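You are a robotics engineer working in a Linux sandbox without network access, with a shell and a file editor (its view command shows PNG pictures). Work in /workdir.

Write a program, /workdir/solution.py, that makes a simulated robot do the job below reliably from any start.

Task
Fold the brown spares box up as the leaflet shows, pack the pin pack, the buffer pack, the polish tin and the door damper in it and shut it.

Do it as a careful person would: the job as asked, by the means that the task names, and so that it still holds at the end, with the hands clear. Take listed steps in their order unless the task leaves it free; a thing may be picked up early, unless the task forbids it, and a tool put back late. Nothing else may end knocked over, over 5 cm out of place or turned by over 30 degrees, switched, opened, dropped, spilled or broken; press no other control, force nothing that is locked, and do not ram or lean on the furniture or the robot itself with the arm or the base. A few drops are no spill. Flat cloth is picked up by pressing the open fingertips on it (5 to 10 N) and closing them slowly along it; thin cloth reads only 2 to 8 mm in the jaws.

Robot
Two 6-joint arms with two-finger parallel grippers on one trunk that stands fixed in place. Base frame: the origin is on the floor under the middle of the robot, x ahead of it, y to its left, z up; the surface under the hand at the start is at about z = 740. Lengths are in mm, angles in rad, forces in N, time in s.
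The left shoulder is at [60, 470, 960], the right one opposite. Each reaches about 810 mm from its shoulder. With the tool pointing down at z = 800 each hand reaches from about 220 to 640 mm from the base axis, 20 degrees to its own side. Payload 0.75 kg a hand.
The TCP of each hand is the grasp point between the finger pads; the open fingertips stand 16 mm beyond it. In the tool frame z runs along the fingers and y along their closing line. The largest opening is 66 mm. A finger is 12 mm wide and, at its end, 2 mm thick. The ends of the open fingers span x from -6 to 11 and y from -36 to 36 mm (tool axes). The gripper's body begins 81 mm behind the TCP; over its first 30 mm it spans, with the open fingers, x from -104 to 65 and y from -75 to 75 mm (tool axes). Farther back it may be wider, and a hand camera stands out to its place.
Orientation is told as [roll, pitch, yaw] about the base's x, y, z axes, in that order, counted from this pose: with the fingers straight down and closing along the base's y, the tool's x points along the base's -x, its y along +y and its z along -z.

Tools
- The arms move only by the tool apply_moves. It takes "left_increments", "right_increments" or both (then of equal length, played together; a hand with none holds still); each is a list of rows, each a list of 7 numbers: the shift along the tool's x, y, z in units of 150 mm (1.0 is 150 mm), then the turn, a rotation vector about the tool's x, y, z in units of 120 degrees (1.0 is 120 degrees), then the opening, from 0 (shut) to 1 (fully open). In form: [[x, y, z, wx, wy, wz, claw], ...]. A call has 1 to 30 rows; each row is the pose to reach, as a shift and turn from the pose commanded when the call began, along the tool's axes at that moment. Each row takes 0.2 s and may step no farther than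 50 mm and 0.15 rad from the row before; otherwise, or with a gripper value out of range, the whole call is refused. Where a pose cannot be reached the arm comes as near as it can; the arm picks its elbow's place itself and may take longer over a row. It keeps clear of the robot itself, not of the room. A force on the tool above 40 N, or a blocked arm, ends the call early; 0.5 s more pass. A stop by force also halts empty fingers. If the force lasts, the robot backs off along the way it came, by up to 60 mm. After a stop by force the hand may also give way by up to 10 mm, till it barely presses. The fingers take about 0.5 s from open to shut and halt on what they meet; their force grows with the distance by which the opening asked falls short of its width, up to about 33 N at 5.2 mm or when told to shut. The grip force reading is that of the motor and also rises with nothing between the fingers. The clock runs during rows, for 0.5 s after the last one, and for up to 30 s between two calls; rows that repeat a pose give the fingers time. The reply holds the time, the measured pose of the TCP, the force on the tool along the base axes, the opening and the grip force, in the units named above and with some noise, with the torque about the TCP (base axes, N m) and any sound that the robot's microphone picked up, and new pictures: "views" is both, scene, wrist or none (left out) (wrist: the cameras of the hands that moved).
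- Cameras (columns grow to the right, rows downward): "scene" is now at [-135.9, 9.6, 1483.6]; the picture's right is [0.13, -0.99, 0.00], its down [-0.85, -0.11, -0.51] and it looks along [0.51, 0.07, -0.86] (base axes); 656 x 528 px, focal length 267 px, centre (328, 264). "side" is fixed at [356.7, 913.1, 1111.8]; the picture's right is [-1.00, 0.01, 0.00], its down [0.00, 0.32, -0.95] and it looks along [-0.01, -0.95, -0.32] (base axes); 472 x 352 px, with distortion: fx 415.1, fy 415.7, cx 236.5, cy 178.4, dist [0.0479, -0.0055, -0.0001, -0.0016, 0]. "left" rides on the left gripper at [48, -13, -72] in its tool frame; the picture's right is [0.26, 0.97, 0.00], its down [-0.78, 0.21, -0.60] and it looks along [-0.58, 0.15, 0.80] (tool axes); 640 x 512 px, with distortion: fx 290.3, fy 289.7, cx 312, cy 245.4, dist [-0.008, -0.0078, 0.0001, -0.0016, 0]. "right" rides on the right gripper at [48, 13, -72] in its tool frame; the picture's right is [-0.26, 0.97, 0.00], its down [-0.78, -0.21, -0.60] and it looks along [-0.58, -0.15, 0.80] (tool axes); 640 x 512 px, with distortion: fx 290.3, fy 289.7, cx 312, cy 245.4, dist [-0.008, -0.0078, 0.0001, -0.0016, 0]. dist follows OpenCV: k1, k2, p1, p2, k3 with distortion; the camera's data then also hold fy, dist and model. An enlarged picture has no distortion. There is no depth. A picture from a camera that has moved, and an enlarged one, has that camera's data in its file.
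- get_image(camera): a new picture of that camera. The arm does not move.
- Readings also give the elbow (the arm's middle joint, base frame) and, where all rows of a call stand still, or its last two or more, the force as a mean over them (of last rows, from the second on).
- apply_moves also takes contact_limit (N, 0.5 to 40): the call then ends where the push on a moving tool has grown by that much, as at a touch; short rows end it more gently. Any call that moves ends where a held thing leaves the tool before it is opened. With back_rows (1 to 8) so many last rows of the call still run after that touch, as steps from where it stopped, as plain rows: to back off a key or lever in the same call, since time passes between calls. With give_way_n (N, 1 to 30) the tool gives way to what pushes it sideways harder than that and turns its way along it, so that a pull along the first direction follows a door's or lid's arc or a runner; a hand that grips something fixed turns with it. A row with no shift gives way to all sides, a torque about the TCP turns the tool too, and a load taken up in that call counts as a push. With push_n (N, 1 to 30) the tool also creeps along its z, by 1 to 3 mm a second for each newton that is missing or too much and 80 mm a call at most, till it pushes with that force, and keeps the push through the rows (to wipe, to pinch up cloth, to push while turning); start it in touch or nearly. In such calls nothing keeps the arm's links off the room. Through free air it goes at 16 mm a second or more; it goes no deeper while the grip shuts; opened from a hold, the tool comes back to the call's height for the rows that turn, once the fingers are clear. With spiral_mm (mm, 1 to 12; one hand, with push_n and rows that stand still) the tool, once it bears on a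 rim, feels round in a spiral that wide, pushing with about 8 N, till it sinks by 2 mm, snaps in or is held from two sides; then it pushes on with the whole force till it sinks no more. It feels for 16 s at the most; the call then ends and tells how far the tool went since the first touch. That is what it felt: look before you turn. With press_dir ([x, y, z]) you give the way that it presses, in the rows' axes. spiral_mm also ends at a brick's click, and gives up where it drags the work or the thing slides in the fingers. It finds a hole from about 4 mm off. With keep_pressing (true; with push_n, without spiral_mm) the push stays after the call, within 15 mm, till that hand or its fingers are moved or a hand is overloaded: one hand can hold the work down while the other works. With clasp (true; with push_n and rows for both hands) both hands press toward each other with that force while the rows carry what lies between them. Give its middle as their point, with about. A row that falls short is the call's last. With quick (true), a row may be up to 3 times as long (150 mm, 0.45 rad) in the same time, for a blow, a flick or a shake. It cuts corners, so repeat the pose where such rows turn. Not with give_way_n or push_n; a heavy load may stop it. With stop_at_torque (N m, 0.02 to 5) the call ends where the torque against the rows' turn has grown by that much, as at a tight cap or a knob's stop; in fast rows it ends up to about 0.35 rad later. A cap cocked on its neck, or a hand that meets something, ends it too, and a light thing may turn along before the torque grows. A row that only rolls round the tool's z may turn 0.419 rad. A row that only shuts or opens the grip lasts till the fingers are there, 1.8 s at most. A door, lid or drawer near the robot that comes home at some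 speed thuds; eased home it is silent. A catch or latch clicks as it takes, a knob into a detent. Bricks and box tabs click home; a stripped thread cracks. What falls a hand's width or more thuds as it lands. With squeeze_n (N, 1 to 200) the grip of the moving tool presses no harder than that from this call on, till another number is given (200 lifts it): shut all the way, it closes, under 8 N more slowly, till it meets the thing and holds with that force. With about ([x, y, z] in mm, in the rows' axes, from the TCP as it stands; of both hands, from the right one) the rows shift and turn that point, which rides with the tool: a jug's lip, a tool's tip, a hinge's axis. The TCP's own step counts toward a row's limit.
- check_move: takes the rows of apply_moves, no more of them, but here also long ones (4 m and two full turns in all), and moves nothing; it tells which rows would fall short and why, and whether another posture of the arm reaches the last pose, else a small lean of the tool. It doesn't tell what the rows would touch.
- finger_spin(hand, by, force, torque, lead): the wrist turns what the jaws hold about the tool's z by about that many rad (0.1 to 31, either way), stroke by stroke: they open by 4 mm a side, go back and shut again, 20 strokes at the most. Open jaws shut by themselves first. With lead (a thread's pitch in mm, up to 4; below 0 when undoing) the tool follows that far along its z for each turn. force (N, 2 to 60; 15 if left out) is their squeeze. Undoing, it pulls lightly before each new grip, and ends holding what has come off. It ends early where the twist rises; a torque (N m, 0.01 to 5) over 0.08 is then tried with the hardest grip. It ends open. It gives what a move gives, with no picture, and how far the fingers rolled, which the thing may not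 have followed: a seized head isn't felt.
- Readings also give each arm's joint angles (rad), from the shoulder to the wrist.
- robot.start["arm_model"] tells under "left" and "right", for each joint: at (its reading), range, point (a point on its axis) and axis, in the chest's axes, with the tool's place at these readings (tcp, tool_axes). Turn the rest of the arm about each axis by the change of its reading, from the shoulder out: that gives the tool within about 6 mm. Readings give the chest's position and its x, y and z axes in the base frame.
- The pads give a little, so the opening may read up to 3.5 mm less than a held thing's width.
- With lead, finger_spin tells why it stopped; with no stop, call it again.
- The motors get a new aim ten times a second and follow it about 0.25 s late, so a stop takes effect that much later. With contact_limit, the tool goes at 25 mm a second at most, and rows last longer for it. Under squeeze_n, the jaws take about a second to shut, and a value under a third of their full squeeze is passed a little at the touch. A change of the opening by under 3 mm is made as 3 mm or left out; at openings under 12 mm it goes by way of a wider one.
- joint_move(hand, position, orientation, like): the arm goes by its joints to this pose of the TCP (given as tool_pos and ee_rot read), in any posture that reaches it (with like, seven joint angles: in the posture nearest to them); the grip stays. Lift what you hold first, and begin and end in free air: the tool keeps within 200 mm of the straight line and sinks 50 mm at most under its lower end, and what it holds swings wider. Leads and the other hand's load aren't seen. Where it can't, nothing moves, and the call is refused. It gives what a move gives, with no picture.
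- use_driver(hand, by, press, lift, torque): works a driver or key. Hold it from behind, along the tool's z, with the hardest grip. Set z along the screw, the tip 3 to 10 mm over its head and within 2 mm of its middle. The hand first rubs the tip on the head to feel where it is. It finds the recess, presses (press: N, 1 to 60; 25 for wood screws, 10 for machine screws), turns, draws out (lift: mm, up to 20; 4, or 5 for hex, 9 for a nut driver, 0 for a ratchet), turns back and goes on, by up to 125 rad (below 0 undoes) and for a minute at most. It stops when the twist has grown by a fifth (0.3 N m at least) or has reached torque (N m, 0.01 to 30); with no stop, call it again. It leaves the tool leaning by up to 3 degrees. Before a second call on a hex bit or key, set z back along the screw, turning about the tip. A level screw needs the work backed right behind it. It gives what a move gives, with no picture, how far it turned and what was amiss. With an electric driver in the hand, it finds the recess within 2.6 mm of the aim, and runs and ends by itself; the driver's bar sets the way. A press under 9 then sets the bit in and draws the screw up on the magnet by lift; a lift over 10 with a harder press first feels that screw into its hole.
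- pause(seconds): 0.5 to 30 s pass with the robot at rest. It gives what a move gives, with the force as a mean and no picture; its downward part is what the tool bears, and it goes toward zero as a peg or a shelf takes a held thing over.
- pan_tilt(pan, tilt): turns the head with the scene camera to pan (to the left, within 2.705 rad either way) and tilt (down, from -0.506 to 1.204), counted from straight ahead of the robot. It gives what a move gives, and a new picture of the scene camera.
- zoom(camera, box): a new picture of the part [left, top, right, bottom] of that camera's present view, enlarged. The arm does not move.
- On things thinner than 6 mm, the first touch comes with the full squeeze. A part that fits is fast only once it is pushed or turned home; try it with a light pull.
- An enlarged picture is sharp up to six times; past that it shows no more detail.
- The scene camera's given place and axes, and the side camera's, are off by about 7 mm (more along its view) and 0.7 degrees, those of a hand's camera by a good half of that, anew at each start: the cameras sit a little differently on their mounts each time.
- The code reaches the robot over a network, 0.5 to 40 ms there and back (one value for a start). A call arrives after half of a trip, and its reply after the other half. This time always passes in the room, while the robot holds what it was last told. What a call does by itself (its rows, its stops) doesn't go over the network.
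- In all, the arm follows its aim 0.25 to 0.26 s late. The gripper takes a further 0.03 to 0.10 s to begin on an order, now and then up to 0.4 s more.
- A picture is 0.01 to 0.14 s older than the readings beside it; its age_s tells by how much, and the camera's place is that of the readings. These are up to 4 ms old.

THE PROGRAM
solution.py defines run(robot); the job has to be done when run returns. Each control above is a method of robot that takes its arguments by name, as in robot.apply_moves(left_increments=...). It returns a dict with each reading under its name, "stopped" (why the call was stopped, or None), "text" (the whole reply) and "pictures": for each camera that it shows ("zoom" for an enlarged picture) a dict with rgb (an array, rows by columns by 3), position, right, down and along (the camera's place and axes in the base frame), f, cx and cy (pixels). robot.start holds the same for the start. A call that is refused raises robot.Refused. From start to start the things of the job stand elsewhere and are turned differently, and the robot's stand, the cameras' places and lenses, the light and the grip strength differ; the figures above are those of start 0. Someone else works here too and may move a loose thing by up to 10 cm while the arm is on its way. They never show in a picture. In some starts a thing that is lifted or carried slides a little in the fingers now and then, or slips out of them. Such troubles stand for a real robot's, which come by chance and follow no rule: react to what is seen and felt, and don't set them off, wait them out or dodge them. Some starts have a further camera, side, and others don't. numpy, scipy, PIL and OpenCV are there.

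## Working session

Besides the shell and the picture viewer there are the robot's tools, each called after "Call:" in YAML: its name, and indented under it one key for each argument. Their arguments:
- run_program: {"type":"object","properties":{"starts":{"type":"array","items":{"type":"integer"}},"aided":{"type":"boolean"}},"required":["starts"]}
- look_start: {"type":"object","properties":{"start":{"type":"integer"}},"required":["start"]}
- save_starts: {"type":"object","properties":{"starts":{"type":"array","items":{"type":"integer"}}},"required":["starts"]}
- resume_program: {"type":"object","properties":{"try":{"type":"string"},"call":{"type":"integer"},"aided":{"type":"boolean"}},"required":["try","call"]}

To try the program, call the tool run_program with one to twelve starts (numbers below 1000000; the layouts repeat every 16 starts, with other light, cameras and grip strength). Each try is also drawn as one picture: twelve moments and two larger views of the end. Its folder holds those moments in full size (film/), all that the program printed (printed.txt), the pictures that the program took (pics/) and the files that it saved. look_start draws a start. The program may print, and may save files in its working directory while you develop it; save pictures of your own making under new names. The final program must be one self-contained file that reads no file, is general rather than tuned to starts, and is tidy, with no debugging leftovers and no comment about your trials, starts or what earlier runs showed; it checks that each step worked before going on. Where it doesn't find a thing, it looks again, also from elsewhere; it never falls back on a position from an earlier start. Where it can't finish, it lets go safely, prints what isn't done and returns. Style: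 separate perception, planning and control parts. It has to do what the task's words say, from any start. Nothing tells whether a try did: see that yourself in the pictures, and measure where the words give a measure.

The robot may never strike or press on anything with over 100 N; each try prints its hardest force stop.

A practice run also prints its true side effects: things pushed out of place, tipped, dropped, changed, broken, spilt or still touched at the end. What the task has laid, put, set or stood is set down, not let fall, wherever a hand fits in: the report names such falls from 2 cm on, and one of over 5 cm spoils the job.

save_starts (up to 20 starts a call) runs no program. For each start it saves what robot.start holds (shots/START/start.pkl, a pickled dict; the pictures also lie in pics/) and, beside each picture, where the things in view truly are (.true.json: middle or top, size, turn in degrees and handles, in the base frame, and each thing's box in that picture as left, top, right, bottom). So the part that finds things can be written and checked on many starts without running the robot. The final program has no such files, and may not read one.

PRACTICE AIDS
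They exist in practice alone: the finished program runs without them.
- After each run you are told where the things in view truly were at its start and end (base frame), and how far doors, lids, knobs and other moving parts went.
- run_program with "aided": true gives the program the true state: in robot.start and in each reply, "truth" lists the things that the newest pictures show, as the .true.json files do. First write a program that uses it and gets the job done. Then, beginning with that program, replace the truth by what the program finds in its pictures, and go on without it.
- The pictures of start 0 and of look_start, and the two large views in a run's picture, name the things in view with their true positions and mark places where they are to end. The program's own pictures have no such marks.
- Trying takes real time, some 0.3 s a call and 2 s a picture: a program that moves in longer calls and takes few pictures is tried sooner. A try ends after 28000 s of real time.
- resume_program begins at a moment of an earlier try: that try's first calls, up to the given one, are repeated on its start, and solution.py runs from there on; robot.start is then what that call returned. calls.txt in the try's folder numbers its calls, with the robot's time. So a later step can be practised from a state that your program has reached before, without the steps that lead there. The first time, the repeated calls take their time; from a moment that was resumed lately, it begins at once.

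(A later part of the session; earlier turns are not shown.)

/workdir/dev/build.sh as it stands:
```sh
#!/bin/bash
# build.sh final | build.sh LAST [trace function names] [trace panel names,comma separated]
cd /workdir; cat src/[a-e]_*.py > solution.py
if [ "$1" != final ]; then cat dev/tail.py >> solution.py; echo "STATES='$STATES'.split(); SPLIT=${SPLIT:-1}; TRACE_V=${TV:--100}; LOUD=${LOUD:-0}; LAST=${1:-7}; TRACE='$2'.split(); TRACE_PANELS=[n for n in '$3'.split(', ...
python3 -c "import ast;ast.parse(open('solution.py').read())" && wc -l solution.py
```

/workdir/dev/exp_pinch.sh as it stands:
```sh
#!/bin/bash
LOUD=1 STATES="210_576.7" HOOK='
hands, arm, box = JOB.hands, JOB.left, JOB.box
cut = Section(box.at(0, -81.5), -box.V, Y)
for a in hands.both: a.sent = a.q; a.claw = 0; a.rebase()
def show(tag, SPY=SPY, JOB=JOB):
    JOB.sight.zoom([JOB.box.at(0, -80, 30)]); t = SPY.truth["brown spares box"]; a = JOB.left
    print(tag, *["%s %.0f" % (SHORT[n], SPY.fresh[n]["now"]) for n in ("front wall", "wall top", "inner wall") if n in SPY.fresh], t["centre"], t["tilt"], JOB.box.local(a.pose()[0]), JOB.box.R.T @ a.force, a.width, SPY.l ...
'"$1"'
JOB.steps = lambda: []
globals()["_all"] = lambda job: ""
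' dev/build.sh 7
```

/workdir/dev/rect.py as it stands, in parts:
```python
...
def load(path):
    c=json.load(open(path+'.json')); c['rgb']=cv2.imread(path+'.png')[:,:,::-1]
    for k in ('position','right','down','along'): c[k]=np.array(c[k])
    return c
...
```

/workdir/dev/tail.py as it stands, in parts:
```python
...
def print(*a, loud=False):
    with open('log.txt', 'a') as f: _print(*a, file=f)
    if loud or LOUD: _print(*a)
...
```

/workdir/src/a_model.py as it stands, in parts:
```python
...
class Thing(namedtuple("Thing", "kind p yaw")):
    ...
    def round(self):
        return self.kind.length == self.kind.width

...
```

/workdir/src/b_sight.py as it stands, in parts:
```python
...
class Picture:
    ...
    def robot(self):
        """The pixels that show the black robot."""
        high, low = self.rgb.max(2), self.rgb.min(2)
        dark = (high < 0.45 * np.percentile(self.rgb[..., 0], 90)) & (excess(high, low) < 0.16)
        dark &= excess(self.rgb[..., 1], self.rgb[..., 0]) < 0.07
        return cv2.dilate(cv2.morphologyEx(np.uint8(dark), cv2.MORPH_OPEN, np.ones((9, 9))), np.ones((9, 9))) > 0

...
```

Call:
resume_program:
  try: "081_start210"
  call: 356
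  aided: true

```text
start 210: the program crashed; ended at 620 s after 1 calls; force stops 0; side effects: spares box is still touched; spares box inner is still touched; picture: runs/091_start210/film.png
truly, at the start (base frame, mm): brown spares box middle [350.0, -142.0, 741.0], turned 154.0 degrees; pin pack middle [330.0, 299.0, 750.0], turned -95.0 degrees; brown spares box inside top [349.0, -143.0, 743.0], turned 154.0 degrees; buffer pack middle [385.0, 211.0, 749.0], turned 172.0 degrees; polish tin middle [567.0, 201.0, 749.0], turned -142.0 degrees; door damper middle [501.0, 111.0, 748.0], turned -82.0 degrees; brown spares box right side middle [240.0, -88.0, 741.0], turned to 0.0 degrees (shut 90.0, open 0.0); brown spares box right front ear middle [288.0, 9.0, 741.0], turned to -0.0 degrees (shut 90.0, open 0.0); brown spares box front wall middle [397.0, -45.0, 741.0], turned to -0.0 degrees (shut 90.0, open 0.0); brown spares box wall top middle [410.0, -19.0, 741.0], turned to -0.0 degrees (shut 90.0, open 0.0); brown spares box inner wall middle [422.0, 6.0, 741.0], turned to -0.0 degrees (shut 90.0, open 0.0); brown spares box right back ear middle [193.0, -184.0, 741.0], turned to 0.0 degrees (shut 90.0, open 0.0); brown spares box back wall middle [302.0, -238.0, 741.0], turned to -0.0 degrees (shut 90.0, open 0.0); brown spares box left side middle [459.0, -196.0, 741.0], turned to 0.0 degrees (shut 90.0, open 0.0); brown spares box left front ear middle [507.0, -99.0, 741.0], turned to -0.0 degrees (shut 90.0, open 0.0); brown spares box right lid wing middle [155.0, -283.0, 741.0], turned to 0.0 degrees (shut 90.0, open 0.0)
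truly, at the end (base frame, mm): brown spares box middle [409.0, -64.0, 741.0], turned 178.0 degrees; pin pack middle [330.0, 299.0, 750.0], turned -95.0 degrees; brown spares box inside top [409.0, -66.0, 743.0], turned 178.0 degrees; buffer pack middle [385.0, 211.0, 749.0], turned 172.0 degrees; door damper middle [489.0, 243.0, 748.0], turned -28.0 degrees; brown spares box inner wall middle [411.0, 0.0, 771.0], turned to 63.5 degrees (shut 90.0, open 0.0); brown spares box front wall middle [412.0, 18.0, 767.0], turned to 88.4 degrees (shut 90.0, open 0.0); brown spares box wall top middle [412.0, 15.0, 793.0], turned to 89.8 degrees (shut 90.0, open 0.0); brown spares box back wall middle [406.0, -171.0, 742.0], turned to 0.0 degrees (shut 90.0, open 0.0); brown spares box left back ear middle [475.0, -144.0, 767.0], turned to 91.5 degrees (shut 90.0, open 0.0); brown spares box right back ear middle [339.0, -139.0, 767.0], turned to 92.4 degrees (shut 90.0, open 0.0); brown spares box left side middle [506.0, -67.0, 767.0], turned to 89.9 degrees (shut 90.0, open 0.0); brown spares box right side middle [313.0, -61.0, 767.0], turned to 90.0 degrees (shut 90.0, open 0.0); brown spares box lid middle [403.0, -273.0, 742.0], turned to -0.0 degrees (shut 90.0, open 0.0); brown spares box left lid wing middle [515.0, -280.0, 742.0], turned to 0.1 degrees (shut 90.0, open 0.0); brown spares box right lid wing middle [291.0, -273.0, 742.0], turned to 0.1 degrees (shut 90.0, open 0.0)
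truly, parts that move: brown spares box right side turns from 90 (shut) to 0 (open) degrees: 0 at the start, 0 to 90 on the way, 90 at the end; brown spares box right front ear turns from 90 (shut) to 0 (open) degrees: -0 at the start, -0 to -0 on the way, -0 at the end; brown spares box front wall turns from 90 (shut) to 0 (open) degrees: -0 at the start, -0 to 88.8 on the way, 88.4 at the end; brown spares box wall top turns from 90 (shut) to 0 (open) degrees: -0 at the start, -0 to 91.6 on the way, 89.8 at the end; brown spares box inner wall turns from 90 (shut) to 0 (open) degrees: -0 at the start, -0 to 70.1 on the way, 63.5 at the end; brown spares box right back ear turns from 90 (shut) to 0 (open) degrees: 0 at the start, 0 to 92.4 on the way, 92.4 at the end; brown spares box back wall turns from 90 (shut) to 0 (open) degrees: -0 at the start, -0 to -0 on the way, 0 at the end; brown spares box left side turns from 90 (shut) to 0 (open) degrees: 0 at the start, 0 to 90 on the way, 89.9 at the end
   #332 left hand out of reach, approached as far as the arm can: row 1 (row 1: the arm can't take that pose from this posture; short by 0.0 mm and 0.052 rad)
Traceback (most recent call last):
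  File "solution.py", line 2207, in run
    STEP = first; START = int(os.getcwd().split('start')[-1]); exec(HOOK, globals(), locals())
                                                               ~~~~^^^^^^^^^^^^^^^^^^^^^^^^^^^
  File "<string>", line 9, in <module>
  File "solution.py", line 2200, in _crease
    _move(self, paths, *a, **k)
    ~~~~~^^^^^^^^^^^^^^^^^^^^^^
  File "solution.py", line 939, in move
    self.play({arm: arm.plan(aims, step, swing) for arm, aims in paths.items()}, **options)
    ~~~~~~~~~^^^^^^^^^^^^^^^^^^^^^^^^^^^^^^^^^^^^^^^^^^^^^^^^^^^^^^^^^^^^^^^^^^^^^^^^^^^^^^
  File "solution.py", line 936, in play
    raise (Slip if "left the tool" in reason else Trouble)(reason)
<run_path>.Trouble: a hand fell short of its aim
```

```bash
cd /workdir && ls shots | head -3; python3 - <<'EOF'
import pickle, numpy as np, glob
s = pickle.load(open(sorted(glob.glob('/workdir/shots/*/start.pkl'))[0], 'rb'))
print(np.array(s['arm_model']['left']['range']).round(3).tolist())
d = pickle.load(open('/workdir/state/210_576.7.pkl','rb'))
print(d['arms'][0][0].round(3))
EOF
sed -n 26,130p src/d_plan.py
```

```text
0
1
10
[[-3.054, 3.054], [-1.815, 1.222], [0.0, 0.0], [0.035, 3.107], [-3.054, 3.054], [-1.833, 2.199], [-3.054, 3.054]]
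[-0.015  0.009 -0.009  0.016  0.022 -0.038  2.062  1.467 -0.352  0.004
  0.006  0.005]


def workable(arm, room, p, R, reach=REACH):
    """Whether the arm reaches a pose, with its hand clear of the robot's plate and of what stands on the table."""
    hull = p + HAND @ R.T
    if not arm.reaches(p, R, reach) or np.any((hull[:, 0] < PLATE_EDGE) & (hull[:, 2] < PLATE_TOP)):
        return False
    if room and room.to_standing[PLAN.index(hull - np.outer(hull[:, 2] - TABLE, X / 4))].min() < 6:
        return False
    q = arm.posture(p, R)
    return bool(np.all((q > arm.chain.limits[0] + 0.15) & (q < arm.chain.limits[1] - 0.06)))


def least_tilt(arm, points, axes, least=0):
    """The least tilt at which the tool, turned as axes(tilt) tells, reaches all the points."""
    for tilt in range(least, 50):
        if all(arm.reaches(p, axes(tilt)) for p in points):
            return tilt
    raise Trouble(f"the {arm.name} hand does not reach the card")


def stance(arm, points, toward, least, across=None):
    """Axes for pressing on the points with fingers that point down and, as far as need be, in a direction."""
    outward = max((p - arm.shoulder for p in points), key=norm)
    for share, tilt in product((0, 0.2, 0.4, 0.7, 1), range(least, 46)):
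        heading = level(toward * (1 - share) + level(outward) * share)
        R = frame(heading * tan(tilt) - Z, cross(Z, heading) if across is None else across)
        if all(arm.reaches(p, R) for p in points):
            return R
    raise Trouble(f"the {arm.name} hand does not reach the card")


def headroom(box):
    """For each place of the fingertips, the height at which the hand clears the box."""
    points = box.edges()[0]

    def floor(p):
        apart = np.linalg.norm(points[:, :2] - p[:2], axis=1)
        return np.max(points[:, 2] + np.interp(apart, (55, 130, 180), (22, -60, -300)))

    return floor


def viewpoints(arm, target):
    """Poses from which a hand's camera sees the target at many turns and tilts of the wrist."""
    ahead = level(target - arm.shoulder)
    sight, camera = unit(vec(-0.5, 0.15 * arm.side, 0.85)), vec(48, -13 * arm.side, -72) - TIP
    for roll, tilt, lean, distance in ((-130, 35, 0, 240), (-90, 10, -15, 240), (-60, 30, 25, 300),
                                       (-20, -10, -20, 230), (20, -10, 20, 330), (60, 30, -25, 300),
                                       (90, 10, 15, 240), (130, 35, 0, 240)):
        R = turn(cross(ahead, Z), tilt) @ turn(ahead, lean) @ turn(Z, roll) @ frame(-Z, cross(Z, ahead))
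        p = np.clip(target - R @ (sight * distance + camera), (270, -900, TABLE + 110), (430, 900, 1200))
        inward = level(vec(330, 235 * arm.side, 0) - p)
        for shift in range(0, 400, 10):
            if workable(arm, None, p + inward * shift, R, 575):
                yield p + inward * shift, R
                break


def lookouts(arm, room):
    """Poses from which a hand's camera searches its half of the table."""
    for y, roll in product((330, 130), (60, 150, -120)):
        p, R = vec(345, y * arm.side, TABLE + 200), turn(Z, roll * -arm.side) @ DOWN
        if workable(arm, room, p, R):
            yield p, R


def station_goal(box, room, station):
    """Where to bring the box for a step, or None if it lies well."""
    model = box.placed(0, station.y, 180)
    points = [*model.edges()[0][::3], *(model.at(-station.room, station.v + v) for v in range(-100, 101, 20))]
    most = min(station.most, *(room.depth(y) - x - 6 for x, y, _ in points))
    least = min(most - 6, max(station.least, room.edge + station.support))
    if least - 4 < box.p[0] < most + 4 and abs(box.p[1] - station.y) < 16 and abs(wrap(box.yaw - 180)) < 3.5:
        return None
    return box.placed(min(max(station.best, least + 4), most - 3), station.y, 180)


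def between(box, goal, share):
    return box.placed(*(box.p + (goal.p - box.p) * share)[:2], box.yaw + wrap(goal.yaw - box.yaw) * share)


def footprint(*boxes):
    return PLAN.cover([box.corners(name) for box in boxes for name in PANELS])


def needed_area(box, goal):
    """The cells that the box sweeps on its way to the goal, and those that the fingers need round it there."""
    swept = footprint(*[between(box, goal, share) for share in np.linspace(0, 1, 12)])
    return (PLAN.distance(swept & ~footprint(box)) < 12) | (PLAN.distance(footprint(goal)) < 28)


def drag_spots(arm, room, box, goal):
    """Where this hand can press on the flat parts of the blank to drag it, the best first."""
    for v, u in sorted(product((-155, -110, -30) if arm.side > 0 else (175, 250, 107), (0, -65, 65)),
                       key=lambda spot: abs(spot[1])):
        points = [end.at(u, v, CARD / 2) for end in (box, goal)]
        farthest = max(points, key=lambda p: norm(p - arm.shoulder))
        for toward in (level(farthest - arm.shoulder), -Y * arm.side):
            try:
                R = stance(arm, [*points, *(p + 60 * Z for p in points)], toward, 5)
            except Trouble:
                continue
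            if all(p[0] > room.edge + 12 and workable(arm, room, p, R) and arm.posture(p, R)[4] > 0.25 for p in points):
                yield (u, v), R
```

```bash
cd /workdir && cat > solution.py <<'EOF'
def run(robot):
    def show(r):
        print({k: r[k] for k in ("left_tool_pos", "left_ee_rot", "left_wrist_force", "left_width", "left_joint angles")}, [l for l in r["text"].splitlines() if "hand" in l])
    print(robot.check_move(left_increments=[[0, 0, 0, 0, 0, 0, 0]])["text"][:300])
    show(robot.apply_moves(left_increments=[[0, 0, 0, 0, 0, 0, 0]] * 2))
    show(robot.apply_moves(left_increments=[[0, 0, 0, 0, 0, 0, 1]] * 6))
    show(robot.apply_moves(left_increments=[[0, 0, -0.2, 0, 0, 0, 1], [0, 0, -0.4, 0, 0, 0, 1], [0, 0, -0.6, 0, 0, 0, 1], [0, 0, -0.6, 0, 0, 0, 1]]))
EOF
```

```text
(no output)
```

Call:
resume_program:
  try: "081_start210"
  call: 356
  aided: false

```text
start 210: the program ran to its end; ended at 623 s after 4 calls; force stops 0; side effects: spares box is still touched; picture: runs/092_start210/film.png
truly, at the start (base frame, mm): brown spares box middle [350.0, -142.0, 741.0], turned 154.0 degrees; pin pack middle [330.0, 299.0, 750.0], turned -95.0 degrees; brown spares box inside top [349.0, -143.0, 743.0], turned 154.0 degrees; buffer pack middle [385.0, 211.0, 749.0], turned 172.0 degrees; polish tin middle [567.0, 201.0, 749.0], turned -142.0 degrees; door damper middle [501.0, 111.0, 748.0], turned -82.0 degrees; brown spares box right side middle [240.0, -88.0, 741.0], turned to 0.0 degrees (shut 90.0, open 0.0); brown spares box right front ear middle [288.0, 9.0, 741.0], turned to -0.0 degrees (shut 90.0, open 0.0); brown spares box front wall middle [397.0, -45.0, 741.0], turned to -0.0 degrees (shut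 90.0, open 0.0); brown spares box wall top middle [410.0, -19.0, 741.0], turned to -0.0 degrees (shut 90.0, open 0.0); brown spares box inner wall middle [422.0, 6.0, 741.0], turned to -0.0 degrees (shut 90.0, open 0.0); brown spares box right back ear middle [193.0, -184.0, 741.0], turned to 0.0 degrees (shut 90.0, open 0.0); brown spares box back wall middle [302.0, -238.0, 741.0], turned to -0.0 degrees (shut 90.0, open 0.0); brown spares box left side middle [459.0, -196.0, 741.0], turned to 0.0 degrees (shut 90.0, open 0.0); brown spares box left front ear middle [507.0, -99.0, 741.0], turned to -0.0 degrees (shut 90.0, open 0.0); brown spares box right lid wing middle [155.0, -283.0, 741.0], turned to 0.0 degrees (shut 90.0, open 0.0)
truly, at the end (base frame, mm): brown spares box middle [409.0, -64.0, 741.0], turned 178.0 degrees; pin pack middle [330.0, 299.0, 750.0], turned -95.0 degrees; brown spares box inside top [409.0, -66.0, 743.0], turned 178.0 degrees; buffer pack middle [385.0, 211.0, 749.0], turned 172.0 degrees; polish tin middle [567.0, 201.0, 749.0], turned -142.0 degrees; door damper middle [489.0, 243.0, 748.0], turned -28.0 degrees; brown spares box inner wall middle [412.0, 26.0, 801.0], turned to 39.9 degrees (shut 90.0, open 0.0); brown spares box wall top middle [413.0, 48.0, 785.0], turned to 56.3 degrees (shut 90.0, open 0.0); brown spares box back wall middle [406.0, -171.0, 742.0], turned to 0.0 degrees (shut 90.0, open 0.0); brown spares box front wall middle [412.0, 34.0, 762.0], turned to 51.1 degrees (shut 90.0, open 0.0); brown spares box left back ear middle [476.0, -144.0, 768.0], turned to 91.5 degrees (shut 90.0, open 0.0); brown spares box right back ear middle [339.0, -139.0, 767.0], turned to 92.4 degrees (shut 90.0, open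 0.0); brown spares box right front ear middle [345.0, 17.0, 767.0], turned to 87.5 degrees (shut 90.0, open 0.0); brown spares box left side middle [506.0, -67.0, 767.0], turned to 88.9 degrees (shut 90.0, open 0.0); brown spares box right side middle [313.0, -61.0, 767.0], turned to 90.0 degrees (shut 90.0, open 0.0); brown spares box lid middle [403.0, -273.0, 742.0], turned to -0.0 degrees (shut 90.0, open 0.0)
truly, parts that move: brown spares box right side turns from 90 (shut) to 0 (open) degrees: 0 at the start, 0 to 90 on the way, 90 at the end; brown spares box right front ear turns from 90 (shut) to 0 (open) degrees: -0 at the start, -0 to 87.5 on the way, 87.5 at the end; brown spares box front wall turns from 90 (shut) to 0 (open) degrees: -0 at the start, -0 to 88.8 on the way, 51.1 at the end; brown spares box wall top turns from 90 (shut) to 0 (open) degrees: -0 at the start, -0 to 91.6 on the way, 56.3 at the end; brown spares box inner wall turns from 90 (shut) to 0 (open) degrees: -0 at the start, -0 to 70.8 on the way, 39.9 at the end; brown spares box right back ear turns from 90 (shut) to 0 (open) degrees: 0 at the start, 0 to 92.4 on the way, 92.4 at the end; brown spares box back wall turns from 90 (shut) to 0 (open) degrees: -0 at the start, -0 to -0 on the way, 0 at the end; brown spares box left side turns from 90 (shut) to 0 (open) degrees: 0 at the start, 0 to 90 on the way, 88.9 at the end
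every row is in reach
{'left_tool_pos': [412.0, 3.9, 771.5], 'left_ee_rot': [-0.019, -0.035, -0.01], 'left_wrist_force': [3.9, -10.6, 12.1], 'left_width': 20.9, 'left_joint angles': [0.929, 1.049, 0.0, 0.817, -0.016, 1.241, 0.923]} []
{'left_tool_pos': [412.1, 3.5, 771.5], 'left_ee_rot': [-0.023, -0.033, -0.008], 'left_wrist_force': [2.3, -1.4, 0.6], 'left_width': 65.9, 'left_joint angles': [0.929, 1.047, 0.0, 0.819, -0.012, 1.237, 0.923]} ["left hand out of reach, approached as far as the arm can: row 1 (row 1: the arm can't take that pose from this posture; short by 0.0 mm and 0.052 rad)"]
{'left_tool_pos': [407.0, 24.1, 822.1], 'left_ee_rot': [0.004, -0.014, -0.007], 'left_wrist_force': [0.0, 0.4, -2.8], 'left_width': 65.9, 'left_joint angles': [0.915, 0.911, 0.0, 0.915, -0.014, 1.312, 0.909]} []
```

```bash
cd /workdir && cat > solution.py <<'EOF'
def run(robot):
    r = robot.start
    print({k: r[k] for k in ("left_tool_pos", "left_ee_rot", "left_wrist_force", "left_width", "left_joint angles")}, [l for l in r["text"].splitlines() if "hand" in l])
    for name, row in (("down", [0, 0, 1]), ("up", [0, 0, -1]), ("+x", [-1, 0, 0]), ("-y", [0, -1, 0]), ("+y", [0, 1, 0])):
        print(name, robot.check_move(left_increments=[[row[0] * d / 150, row[1] * d / 150, row[2] * d / 150, 0, 0, 0, 0.5] for d in (2, 5, 10, 20, 30, 45)])["text"][:330].replace("\n", " "))
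EOF
```

```text
(no output)
```

Call:
resume_program:
  try: "081_start210"
  call: 350
  aided: false

```text
start 210: the program ran to its end; ended at 609 s after 5 calls; force stops 0; side effects: spares box is still touched; spares box inner is still touched; picture: runs/093_start210/film.png
truly, at the start (base frame, mm): brown spares box middle [350.0, -142.0, 741.0], turned 154.0 degrees; pin pack middle [330.0, 299.0, 750.0], turned -95.0 degrees; brown spares box inside top [349.0, -143.0, 743.0], turned 154.0 degrees; buffer pack middle [385.0, 211.0, 749.0], turned 172.0 degrees; polish tin middle [567.0, 201.0, 749.0], turned -142.0 degrees; door damper middle [501.0, 111.0, 748.0], turned -82.0 degrees; brown spares box right side middle [240.0, -88.0, 741.0], turned to 0.0 degrees (shut 90.0, open 0.0); brown spares box right front ear middle [288.0, 9.0, 741.0], turned to -0.0 degrees (shut 90.0, open 0.0); brown spares box front wall middle [397.0, -45.0, 741.0], turned to -0.0 degrees (shut 90.0, open 0.0); brown spares box wall top middle [410.0, -19.0, 741.0], turned to -0.0 degrees (shut 90.0, open 0.0); brown spares box inner wall middle [422.0, 6.0, 741.0], turned to -0.0 degrees (shut 90.0, open 0.0); brown spares box right back ear middle [193.0, -184.0, 741.0], turned to 0.0 degrees (shut 90.0, open 0.0); brown spares box back wall middle [302.0, -238.0, 741.0], turned to -0.0 degrees (shut 90.0, open 0.0); brown spares box left side middle [459.0, -196.0, 741.0], turned to 0.0 degrees (shut 90.0, open 0.0); brown spares box left front ear middle [507.0, -99.0, 741.0], turned to -0.0 degrees (shut 90.0, open 0.0); brown spares box right lid wing middle [155.0, -283.0, 741.0], turned to 0.0 degrees (shut 90.0, open 0.0)
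truly, at the end (base frame, mm): brown spares box middle [409.0, -64.0, 741.0], turned 178.0 degrees; pin pack middle [330.0, 299.0, 750.0], turned -95.0 degrees; brown spares box inside top [409.0, -66.0, 743.0], turned 178.0 degrees; buffer pack middle [385.0, 211.0, 749.0], turned 172.0 degrees; polish tin middle [567.0, 201.0, 749.0], turned -142.0 degrees; door damper middle [489.0, 243.0, 748.0], turned -28.0 degrees; brown spares box inner wall middle [411.0, 0.0, 769.0], turned to 58.5 degrees (shut 90.0, open 0.0); brown spares box front wall middle [412.0, 18.0, 767.0], turned to 88.7 degrees (shut 90.0, open 0.0); brown spares box wall top middle [412.0, 15.0, 792.0], turned to 96.2 degrees (shut 90.0, open 0.0); brown spares box back wall middle [406.0, -172.0, 742.0], turned to 0.0 degrees (shut 90.0, open 0.0); brown spares box left back ear middle [475.0, -144.0, 767.0], turned to 91.5 degrees (shut 90.0, open 0.0); brown spares box right back ear middle [339.0, -139.0, 767.0], turned to 92.4 degrees (shut 90.0, open 0.0); brown spares box left side middle [506.0, -67.0, 767.0], turned to 90.0 degrees (shut 90.0, open 0.0); brown spares box right side middle [313.0, -62.0, 767.0], turned to 90.0 degrees (shut 90.0, open 0.0); brown spares box lid middle [403.0, -274.0, 742.0], turned to -0.0 degrees (shut 90.0, open 0.0); brown spares box left lid wing middle [515.0, -280.0, 742.0], turned to 0.1 degrees (shut 90.0, open 0.0)
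truly, parts that move: brown spares box right side turns from 90 (shut) to 0 (open) degrees: 0 at the start, 0 to 90 on the way, 90 at the end; brown spares box right front ear turns from 90 (shut) to 0 (open) degrees: -0 at the start, -0 to -0 on the way, -0 at the end; brown spares box front wall turns from 90 (shut) to 0 (open) degrees: -0 at the start, -0 to 89.4 on the way, 88.7 at the end; brown spares box wall top turns from 90 (shut) to 0 (open) degrees: -0 at the start, -0 to 97.2 on the way, 96.2 at the end; brown spares box inner wall turns from 90 (shut) to 0 (open) degrees: -0 at the start, -0 to 61.1 on the way, 58.5 at the end; brown spares box right back ear turns from 90 (shut) to 0 (open) degrees: 0 at the start, 0 to 92.4 on the way, 92.4 at the end; brown spares box back wall turns from 90 (shut) to 0 (open) degrees: -0 at the start, -0 to -0 on the way, 0 at the end; brown spares box left side turns from 90 (shut) to 0 (open) degrees: 0 at the start, 0 to 90 on the way, 90 at the end
{'left_tool_pos': [409.8, 0.1, 763.3], 'left_ee_rot': [-0.016, -0.023, -0.002], 'left_wrist_force': [2.3, -6.3, -4.9], 'left_width': 31.7, 'left_joint angles': [0.934, 1.082, 0.0, 0.778, -0.009, 1.255, 0.932]} []
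down every row is in reach
up every row is in reach
+x every row is in reach
-y left hand would fall short: row 6 (row 6: joint 2 at its end (1 is at the shoulder); short by 14.0 mm and 0.0 rad; no clear posture reaches the last pose from here; it does with the tool turned by [-0.524, 0.0, -0.035] rad about the base axes)
+y every row is in reach
```

```bash
cd /workdir && dev/exp_pinch.sh '
show("start")
for squeeze in (22, 200):
    hands.take(JOB.robot.apply_moves(left_increments=[[0] * 7] * 7, squeeze_n=squeeze)); show("%d" % squeeze)
for k in range(3):
    r = hands.take(JOB.robot.apply_moves(left_increments=[[0] * 6 + [30 / 66]] * 3)); show("open"); print([l for l in r["text"].splitlines() if "hand" in l])
    hands.take(JOB.robot.apply_moves(left_increments=[[0, 0, 6 / 150, 0, 0, 0, 30 / 66]] * 2)); show("down")
    hands.take(JOB.robot.apply_moves(left_increments=[[0] * 7] * 7)); show("shut")
    if arm.width < 11: break
'
```

```text
2242 solution.py
```

Call:
resume_program:
  try: "081_start210"
  call: 353
  aided: true

```text
start 210: the program ran to its end; ended at 630 s after 23 calls; force stops 0; side effects: spares box is still touched; spares box front is still touched; spares box inner is still touched; picture: runs/094_start210/film.png
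truly, at the start (base frame, mm): brown spares box middle [350.0, -142.0, 741.0], turned 154.0 degrees; pin pack middle [330.0, 299.0, 750.0], turned -95.0 degrees; brown spares box inside top [349.0, -143.0, 743.0], turned 154.0 degrees; buffer pack middle [385.0, 211.0, 749.0], turned 172.0 degrees; polish tin middle [567.0, 201.0, 749.0], turned -142.0 degrees; door damper middle [501.0, 111.0, 748.0], turned -82.0 degrees; brown spares box right side middle [240.0, -88.0, 741.0], turned to 0.0 degrees (shut 90.0, open 0.0); brown spares box right front ear middle [288.0, 9.0, 741.0], turned to -0.0 degrees (shut 90.0, open 0.0); brown spares box front wall middle [397.0, -45.0, 741.0], turned to -0.0 degrees (shut 90.0, open 0.0); brown spares box wall top middle [410.0, -19.0, 741.0], turned to -0.0 degrees (shut 90.0, open 0.0); brown spares box inner wall middle [422.0, 6.0, 741.0], turned to -0.0 degrees (shut 90.0, open 0.0); brown spares box right back ear middle [193.0, -184.0, 741.0], turned to 0.0 degrees (shut 90.0, open 0.0); brown spares box back wall middle [302.0, -238.0, 741.0], turned to -0.0 degrees (shut 90.0, open 0.0); brown spares box left side middle [459.0, -196.0, 741.0], turned to 0.0 degrees (shut 90.0, open 0.0); brown spares box left front ear middle [507.0, -99.0, 741.0], turned to -0.0 degrees (shut 90.0, open 0.0); brown spares box right lid wing middle [155.0, -283.0, 741.0], turned to 0.0 degrees (shut 90.0, open 0.0)
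truly, at the end (base frame, mm): brown spares box middle [411.0, -66.0, 741.0], turned 177.0 degrees; pin pack middle [330.0, 299.0, 750.0], turned -95.0 degrees; brown spares box inside top [411.0, -68.0, 743.0], turned 177.0 degrees; buffer pack middle [385.0, 211.0, 749.0], turned 172.0 degrees; polish tin middle [567.0, 201.0, 749.0], turned -142.0 degrees; door damper middle [489.0, 243.0, 748.0], turned -28.0 degrees; brown spares box inner wall middle [414.0, 1.0, 769.0], turned to 67.8 degrees (shut 90.0, open 0.0); brown spares box front wall middle [415.0, 16.0, 767.0], turned to 88.8 degrees (shut 90.0, open 0.0); brown spares box wall top middle [415.0, 13.0, 792.0], turned to 93.2 degrees (shut 90.0, open 0.0); brown spares box back wall middle [406.0, -173.0, 742.0], turned to 0.0 degrees (shut 90.0, open 0.0); brown spares box left back ear middle [476.0, -147.0, 767.0], turned to 91.4 degrees (shut 90.0, open 0.0); brown spares box right back ear middle [340.0, -140.0, 767.0], turned to 92.4 degrees (shut 90.0, open 0.0); brown spares box left side middle [508.0, -71.0, 767.0], turned to 89.6 degrees (shut 90.0, open 0.0); brown spares box right side middle [315.0, -62.0, 767.0], turned to 90.0 degrees (shut 90.0, open 0.0); brown spares box lid middle [402.0, -275.0, 742.0], turned to -0.0 degrees (shut 90.0, open 0.0); brown spares box left lid wing middle [513.0, -284.0, 742.0], turned to 0.1 degrees (shut 90.0, open 0.0)
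truly, parts that move: brown spares box right side turns from 90 (shut) to 0 (open) degrees: 0 at the start, 0 to 90 on the way, 90 at the end; brown spares box right front ear turns from 90 (shut) to 0 (open) degrees: -0 at the start, -0 to 89.5 on the way, 89.5 at the end; brown spares box front wall turns from 90 (shut) to 0 (open) degrees: -0 at the start, -0 to 89.4 on the way, 88.8 at the end; brown spares box wall top turns from 90 (shut) to 0 (open) degrees: -0 at the start, -0 to 97.2 on the way, 93.2 at the end; brown spares box inner wall turns from 90 (shut) to 0 (open) degrees: -0 at the start, -0 to 72.3 on the way, 67.8 at the end; brown spares box right back ear turns from 90 (shut) to 0 (open) degrees: 0 at the start, 0 to 92.4 on the way, 92.4 at the end; brown spares box back wall turns from 90 (shut) to 0 (open) degrees: -0 at the start, -0 to -0 on the way, 0 at the end; brown spares box left side turns from 90 (shut) to 0 (open) degrees: 0 at the start, 0 to 90 on the way, 89.6 at the end
start FW 89 top 96 IW 64 [409.0, -64.0, 741.0] 0 [ -2.  -75.1  12.3] [-5.8  8.  -0.8] 22.7 13.1
22 FW 89 top 93 IW 68 [409.0, -64.0, 741.0] 0 [ -2.3 -75.7  12.6] [-6.2  7.9  0.1] 22.0 18.2
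200 FW 89 top 90 IW 72 [409.0, -64.0, 741.0] 0 [ -2.1 -75.3  13.5] [-5.4  7.2  0.1] 20.9 22.7
open FW 88 top 90 IW 66 [409.0, -64.0, 741.0] 0 [ -1.9 -75.3  14.4] [ 1.9 -1.2 -1.9] 31.0 1.3
[]
down FW 88 top 90 IW 64 [409.0, -64.0, 741.0] 0 [ -2.2 -74.8  15. ] [ 2.6 -1.6  0.5] 31.0 0.9
shut FW 89 top 90 IW 72 [410.0, -65.0, 741.0] 0 [ -2.6 -75.7  15. ] [ 3.  -4.   0.5] 20.2 25.0
open FW 88 top 89 IW 64 [410.0, -65.0, 741.0] 0 [ -3.9 -72.8  15. ] [-3.9  6.6  1.7] 30.2 0.6
[]
down FW 88 top 89 IW 63 [410.0, -65.0, 741.0] 0 [ -4.4 -72.1  14.5] [-0.2  0.7  1.7] 30.2 0.1
shut FW 89 top 91 IW 71 [411.0, -66.0, 741.0] 0 [ -5.6 -74.5  14.4] [ 2.8 -4.6  4.7] 20.2 24.8
open FW 88 top 90 IW 63 [411.0, -65.0, 741.0] 0 [ -5.7 -71.8  14.5] [-1.6  2.2  2.3] 30.2 0.8
[]
down FW 89 top 92 IW 62 [411.0, -66.0, 741.0] 0 [ -7.3 -72.4  14. ] [ 2.6 -3.2  1.3] 30.2 1.2
shut FW 89 top 93 IW 68 [411.0, -66.0, 741.0] 0 [ -6.7 -73.7  13.3] [  5.5 -10.3   5. ] 20.9 24.9
END call 354 t 630
```

```bash
cd /workdir; HOOK='
def pl(self, scripts, *a, f=Hands.play, **k):
    before = {arm: (arm.q.copy(), arm.sent.copy()) for arm in scripts}
    f(self, scripts, *a, **k)
    with open("fric.pkl", "ab") as o:
        for arm in scripts: pickle.dump((arm.name, sys._getframe(1).f_code.co_name, *before[arm], np.array([q for q, w in scripts[arm]]), arm.q, arm.force, arm.chain.slack(arm.q), arm.aim.F), o)
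Hands.play = pl
def probe(JOB=JOB):
    hands = JOB.hands
    for arm in hands.both:
        for x, y in ((330, 250), (400, 30)):
            p = vec(x, y * arm.side, TABLE + 120); JOB.travel({arm: Aim(p, DOWN, 0)})
            for dz in (-30, -60, -30, 0, -30, -27, -30, -27):
                hands.move({arm: [Aim(p + Z * dz)]}); e = arm.pose()[0] - arm.aim.p
                print("probe", arm.name, x, dz, e)
        JOB.withdraw()
JOB.fold_sides = probe
globals()["_all"] = lambda job: ""
' dev/build.sh 1
```

```text
2241 solution.py
```

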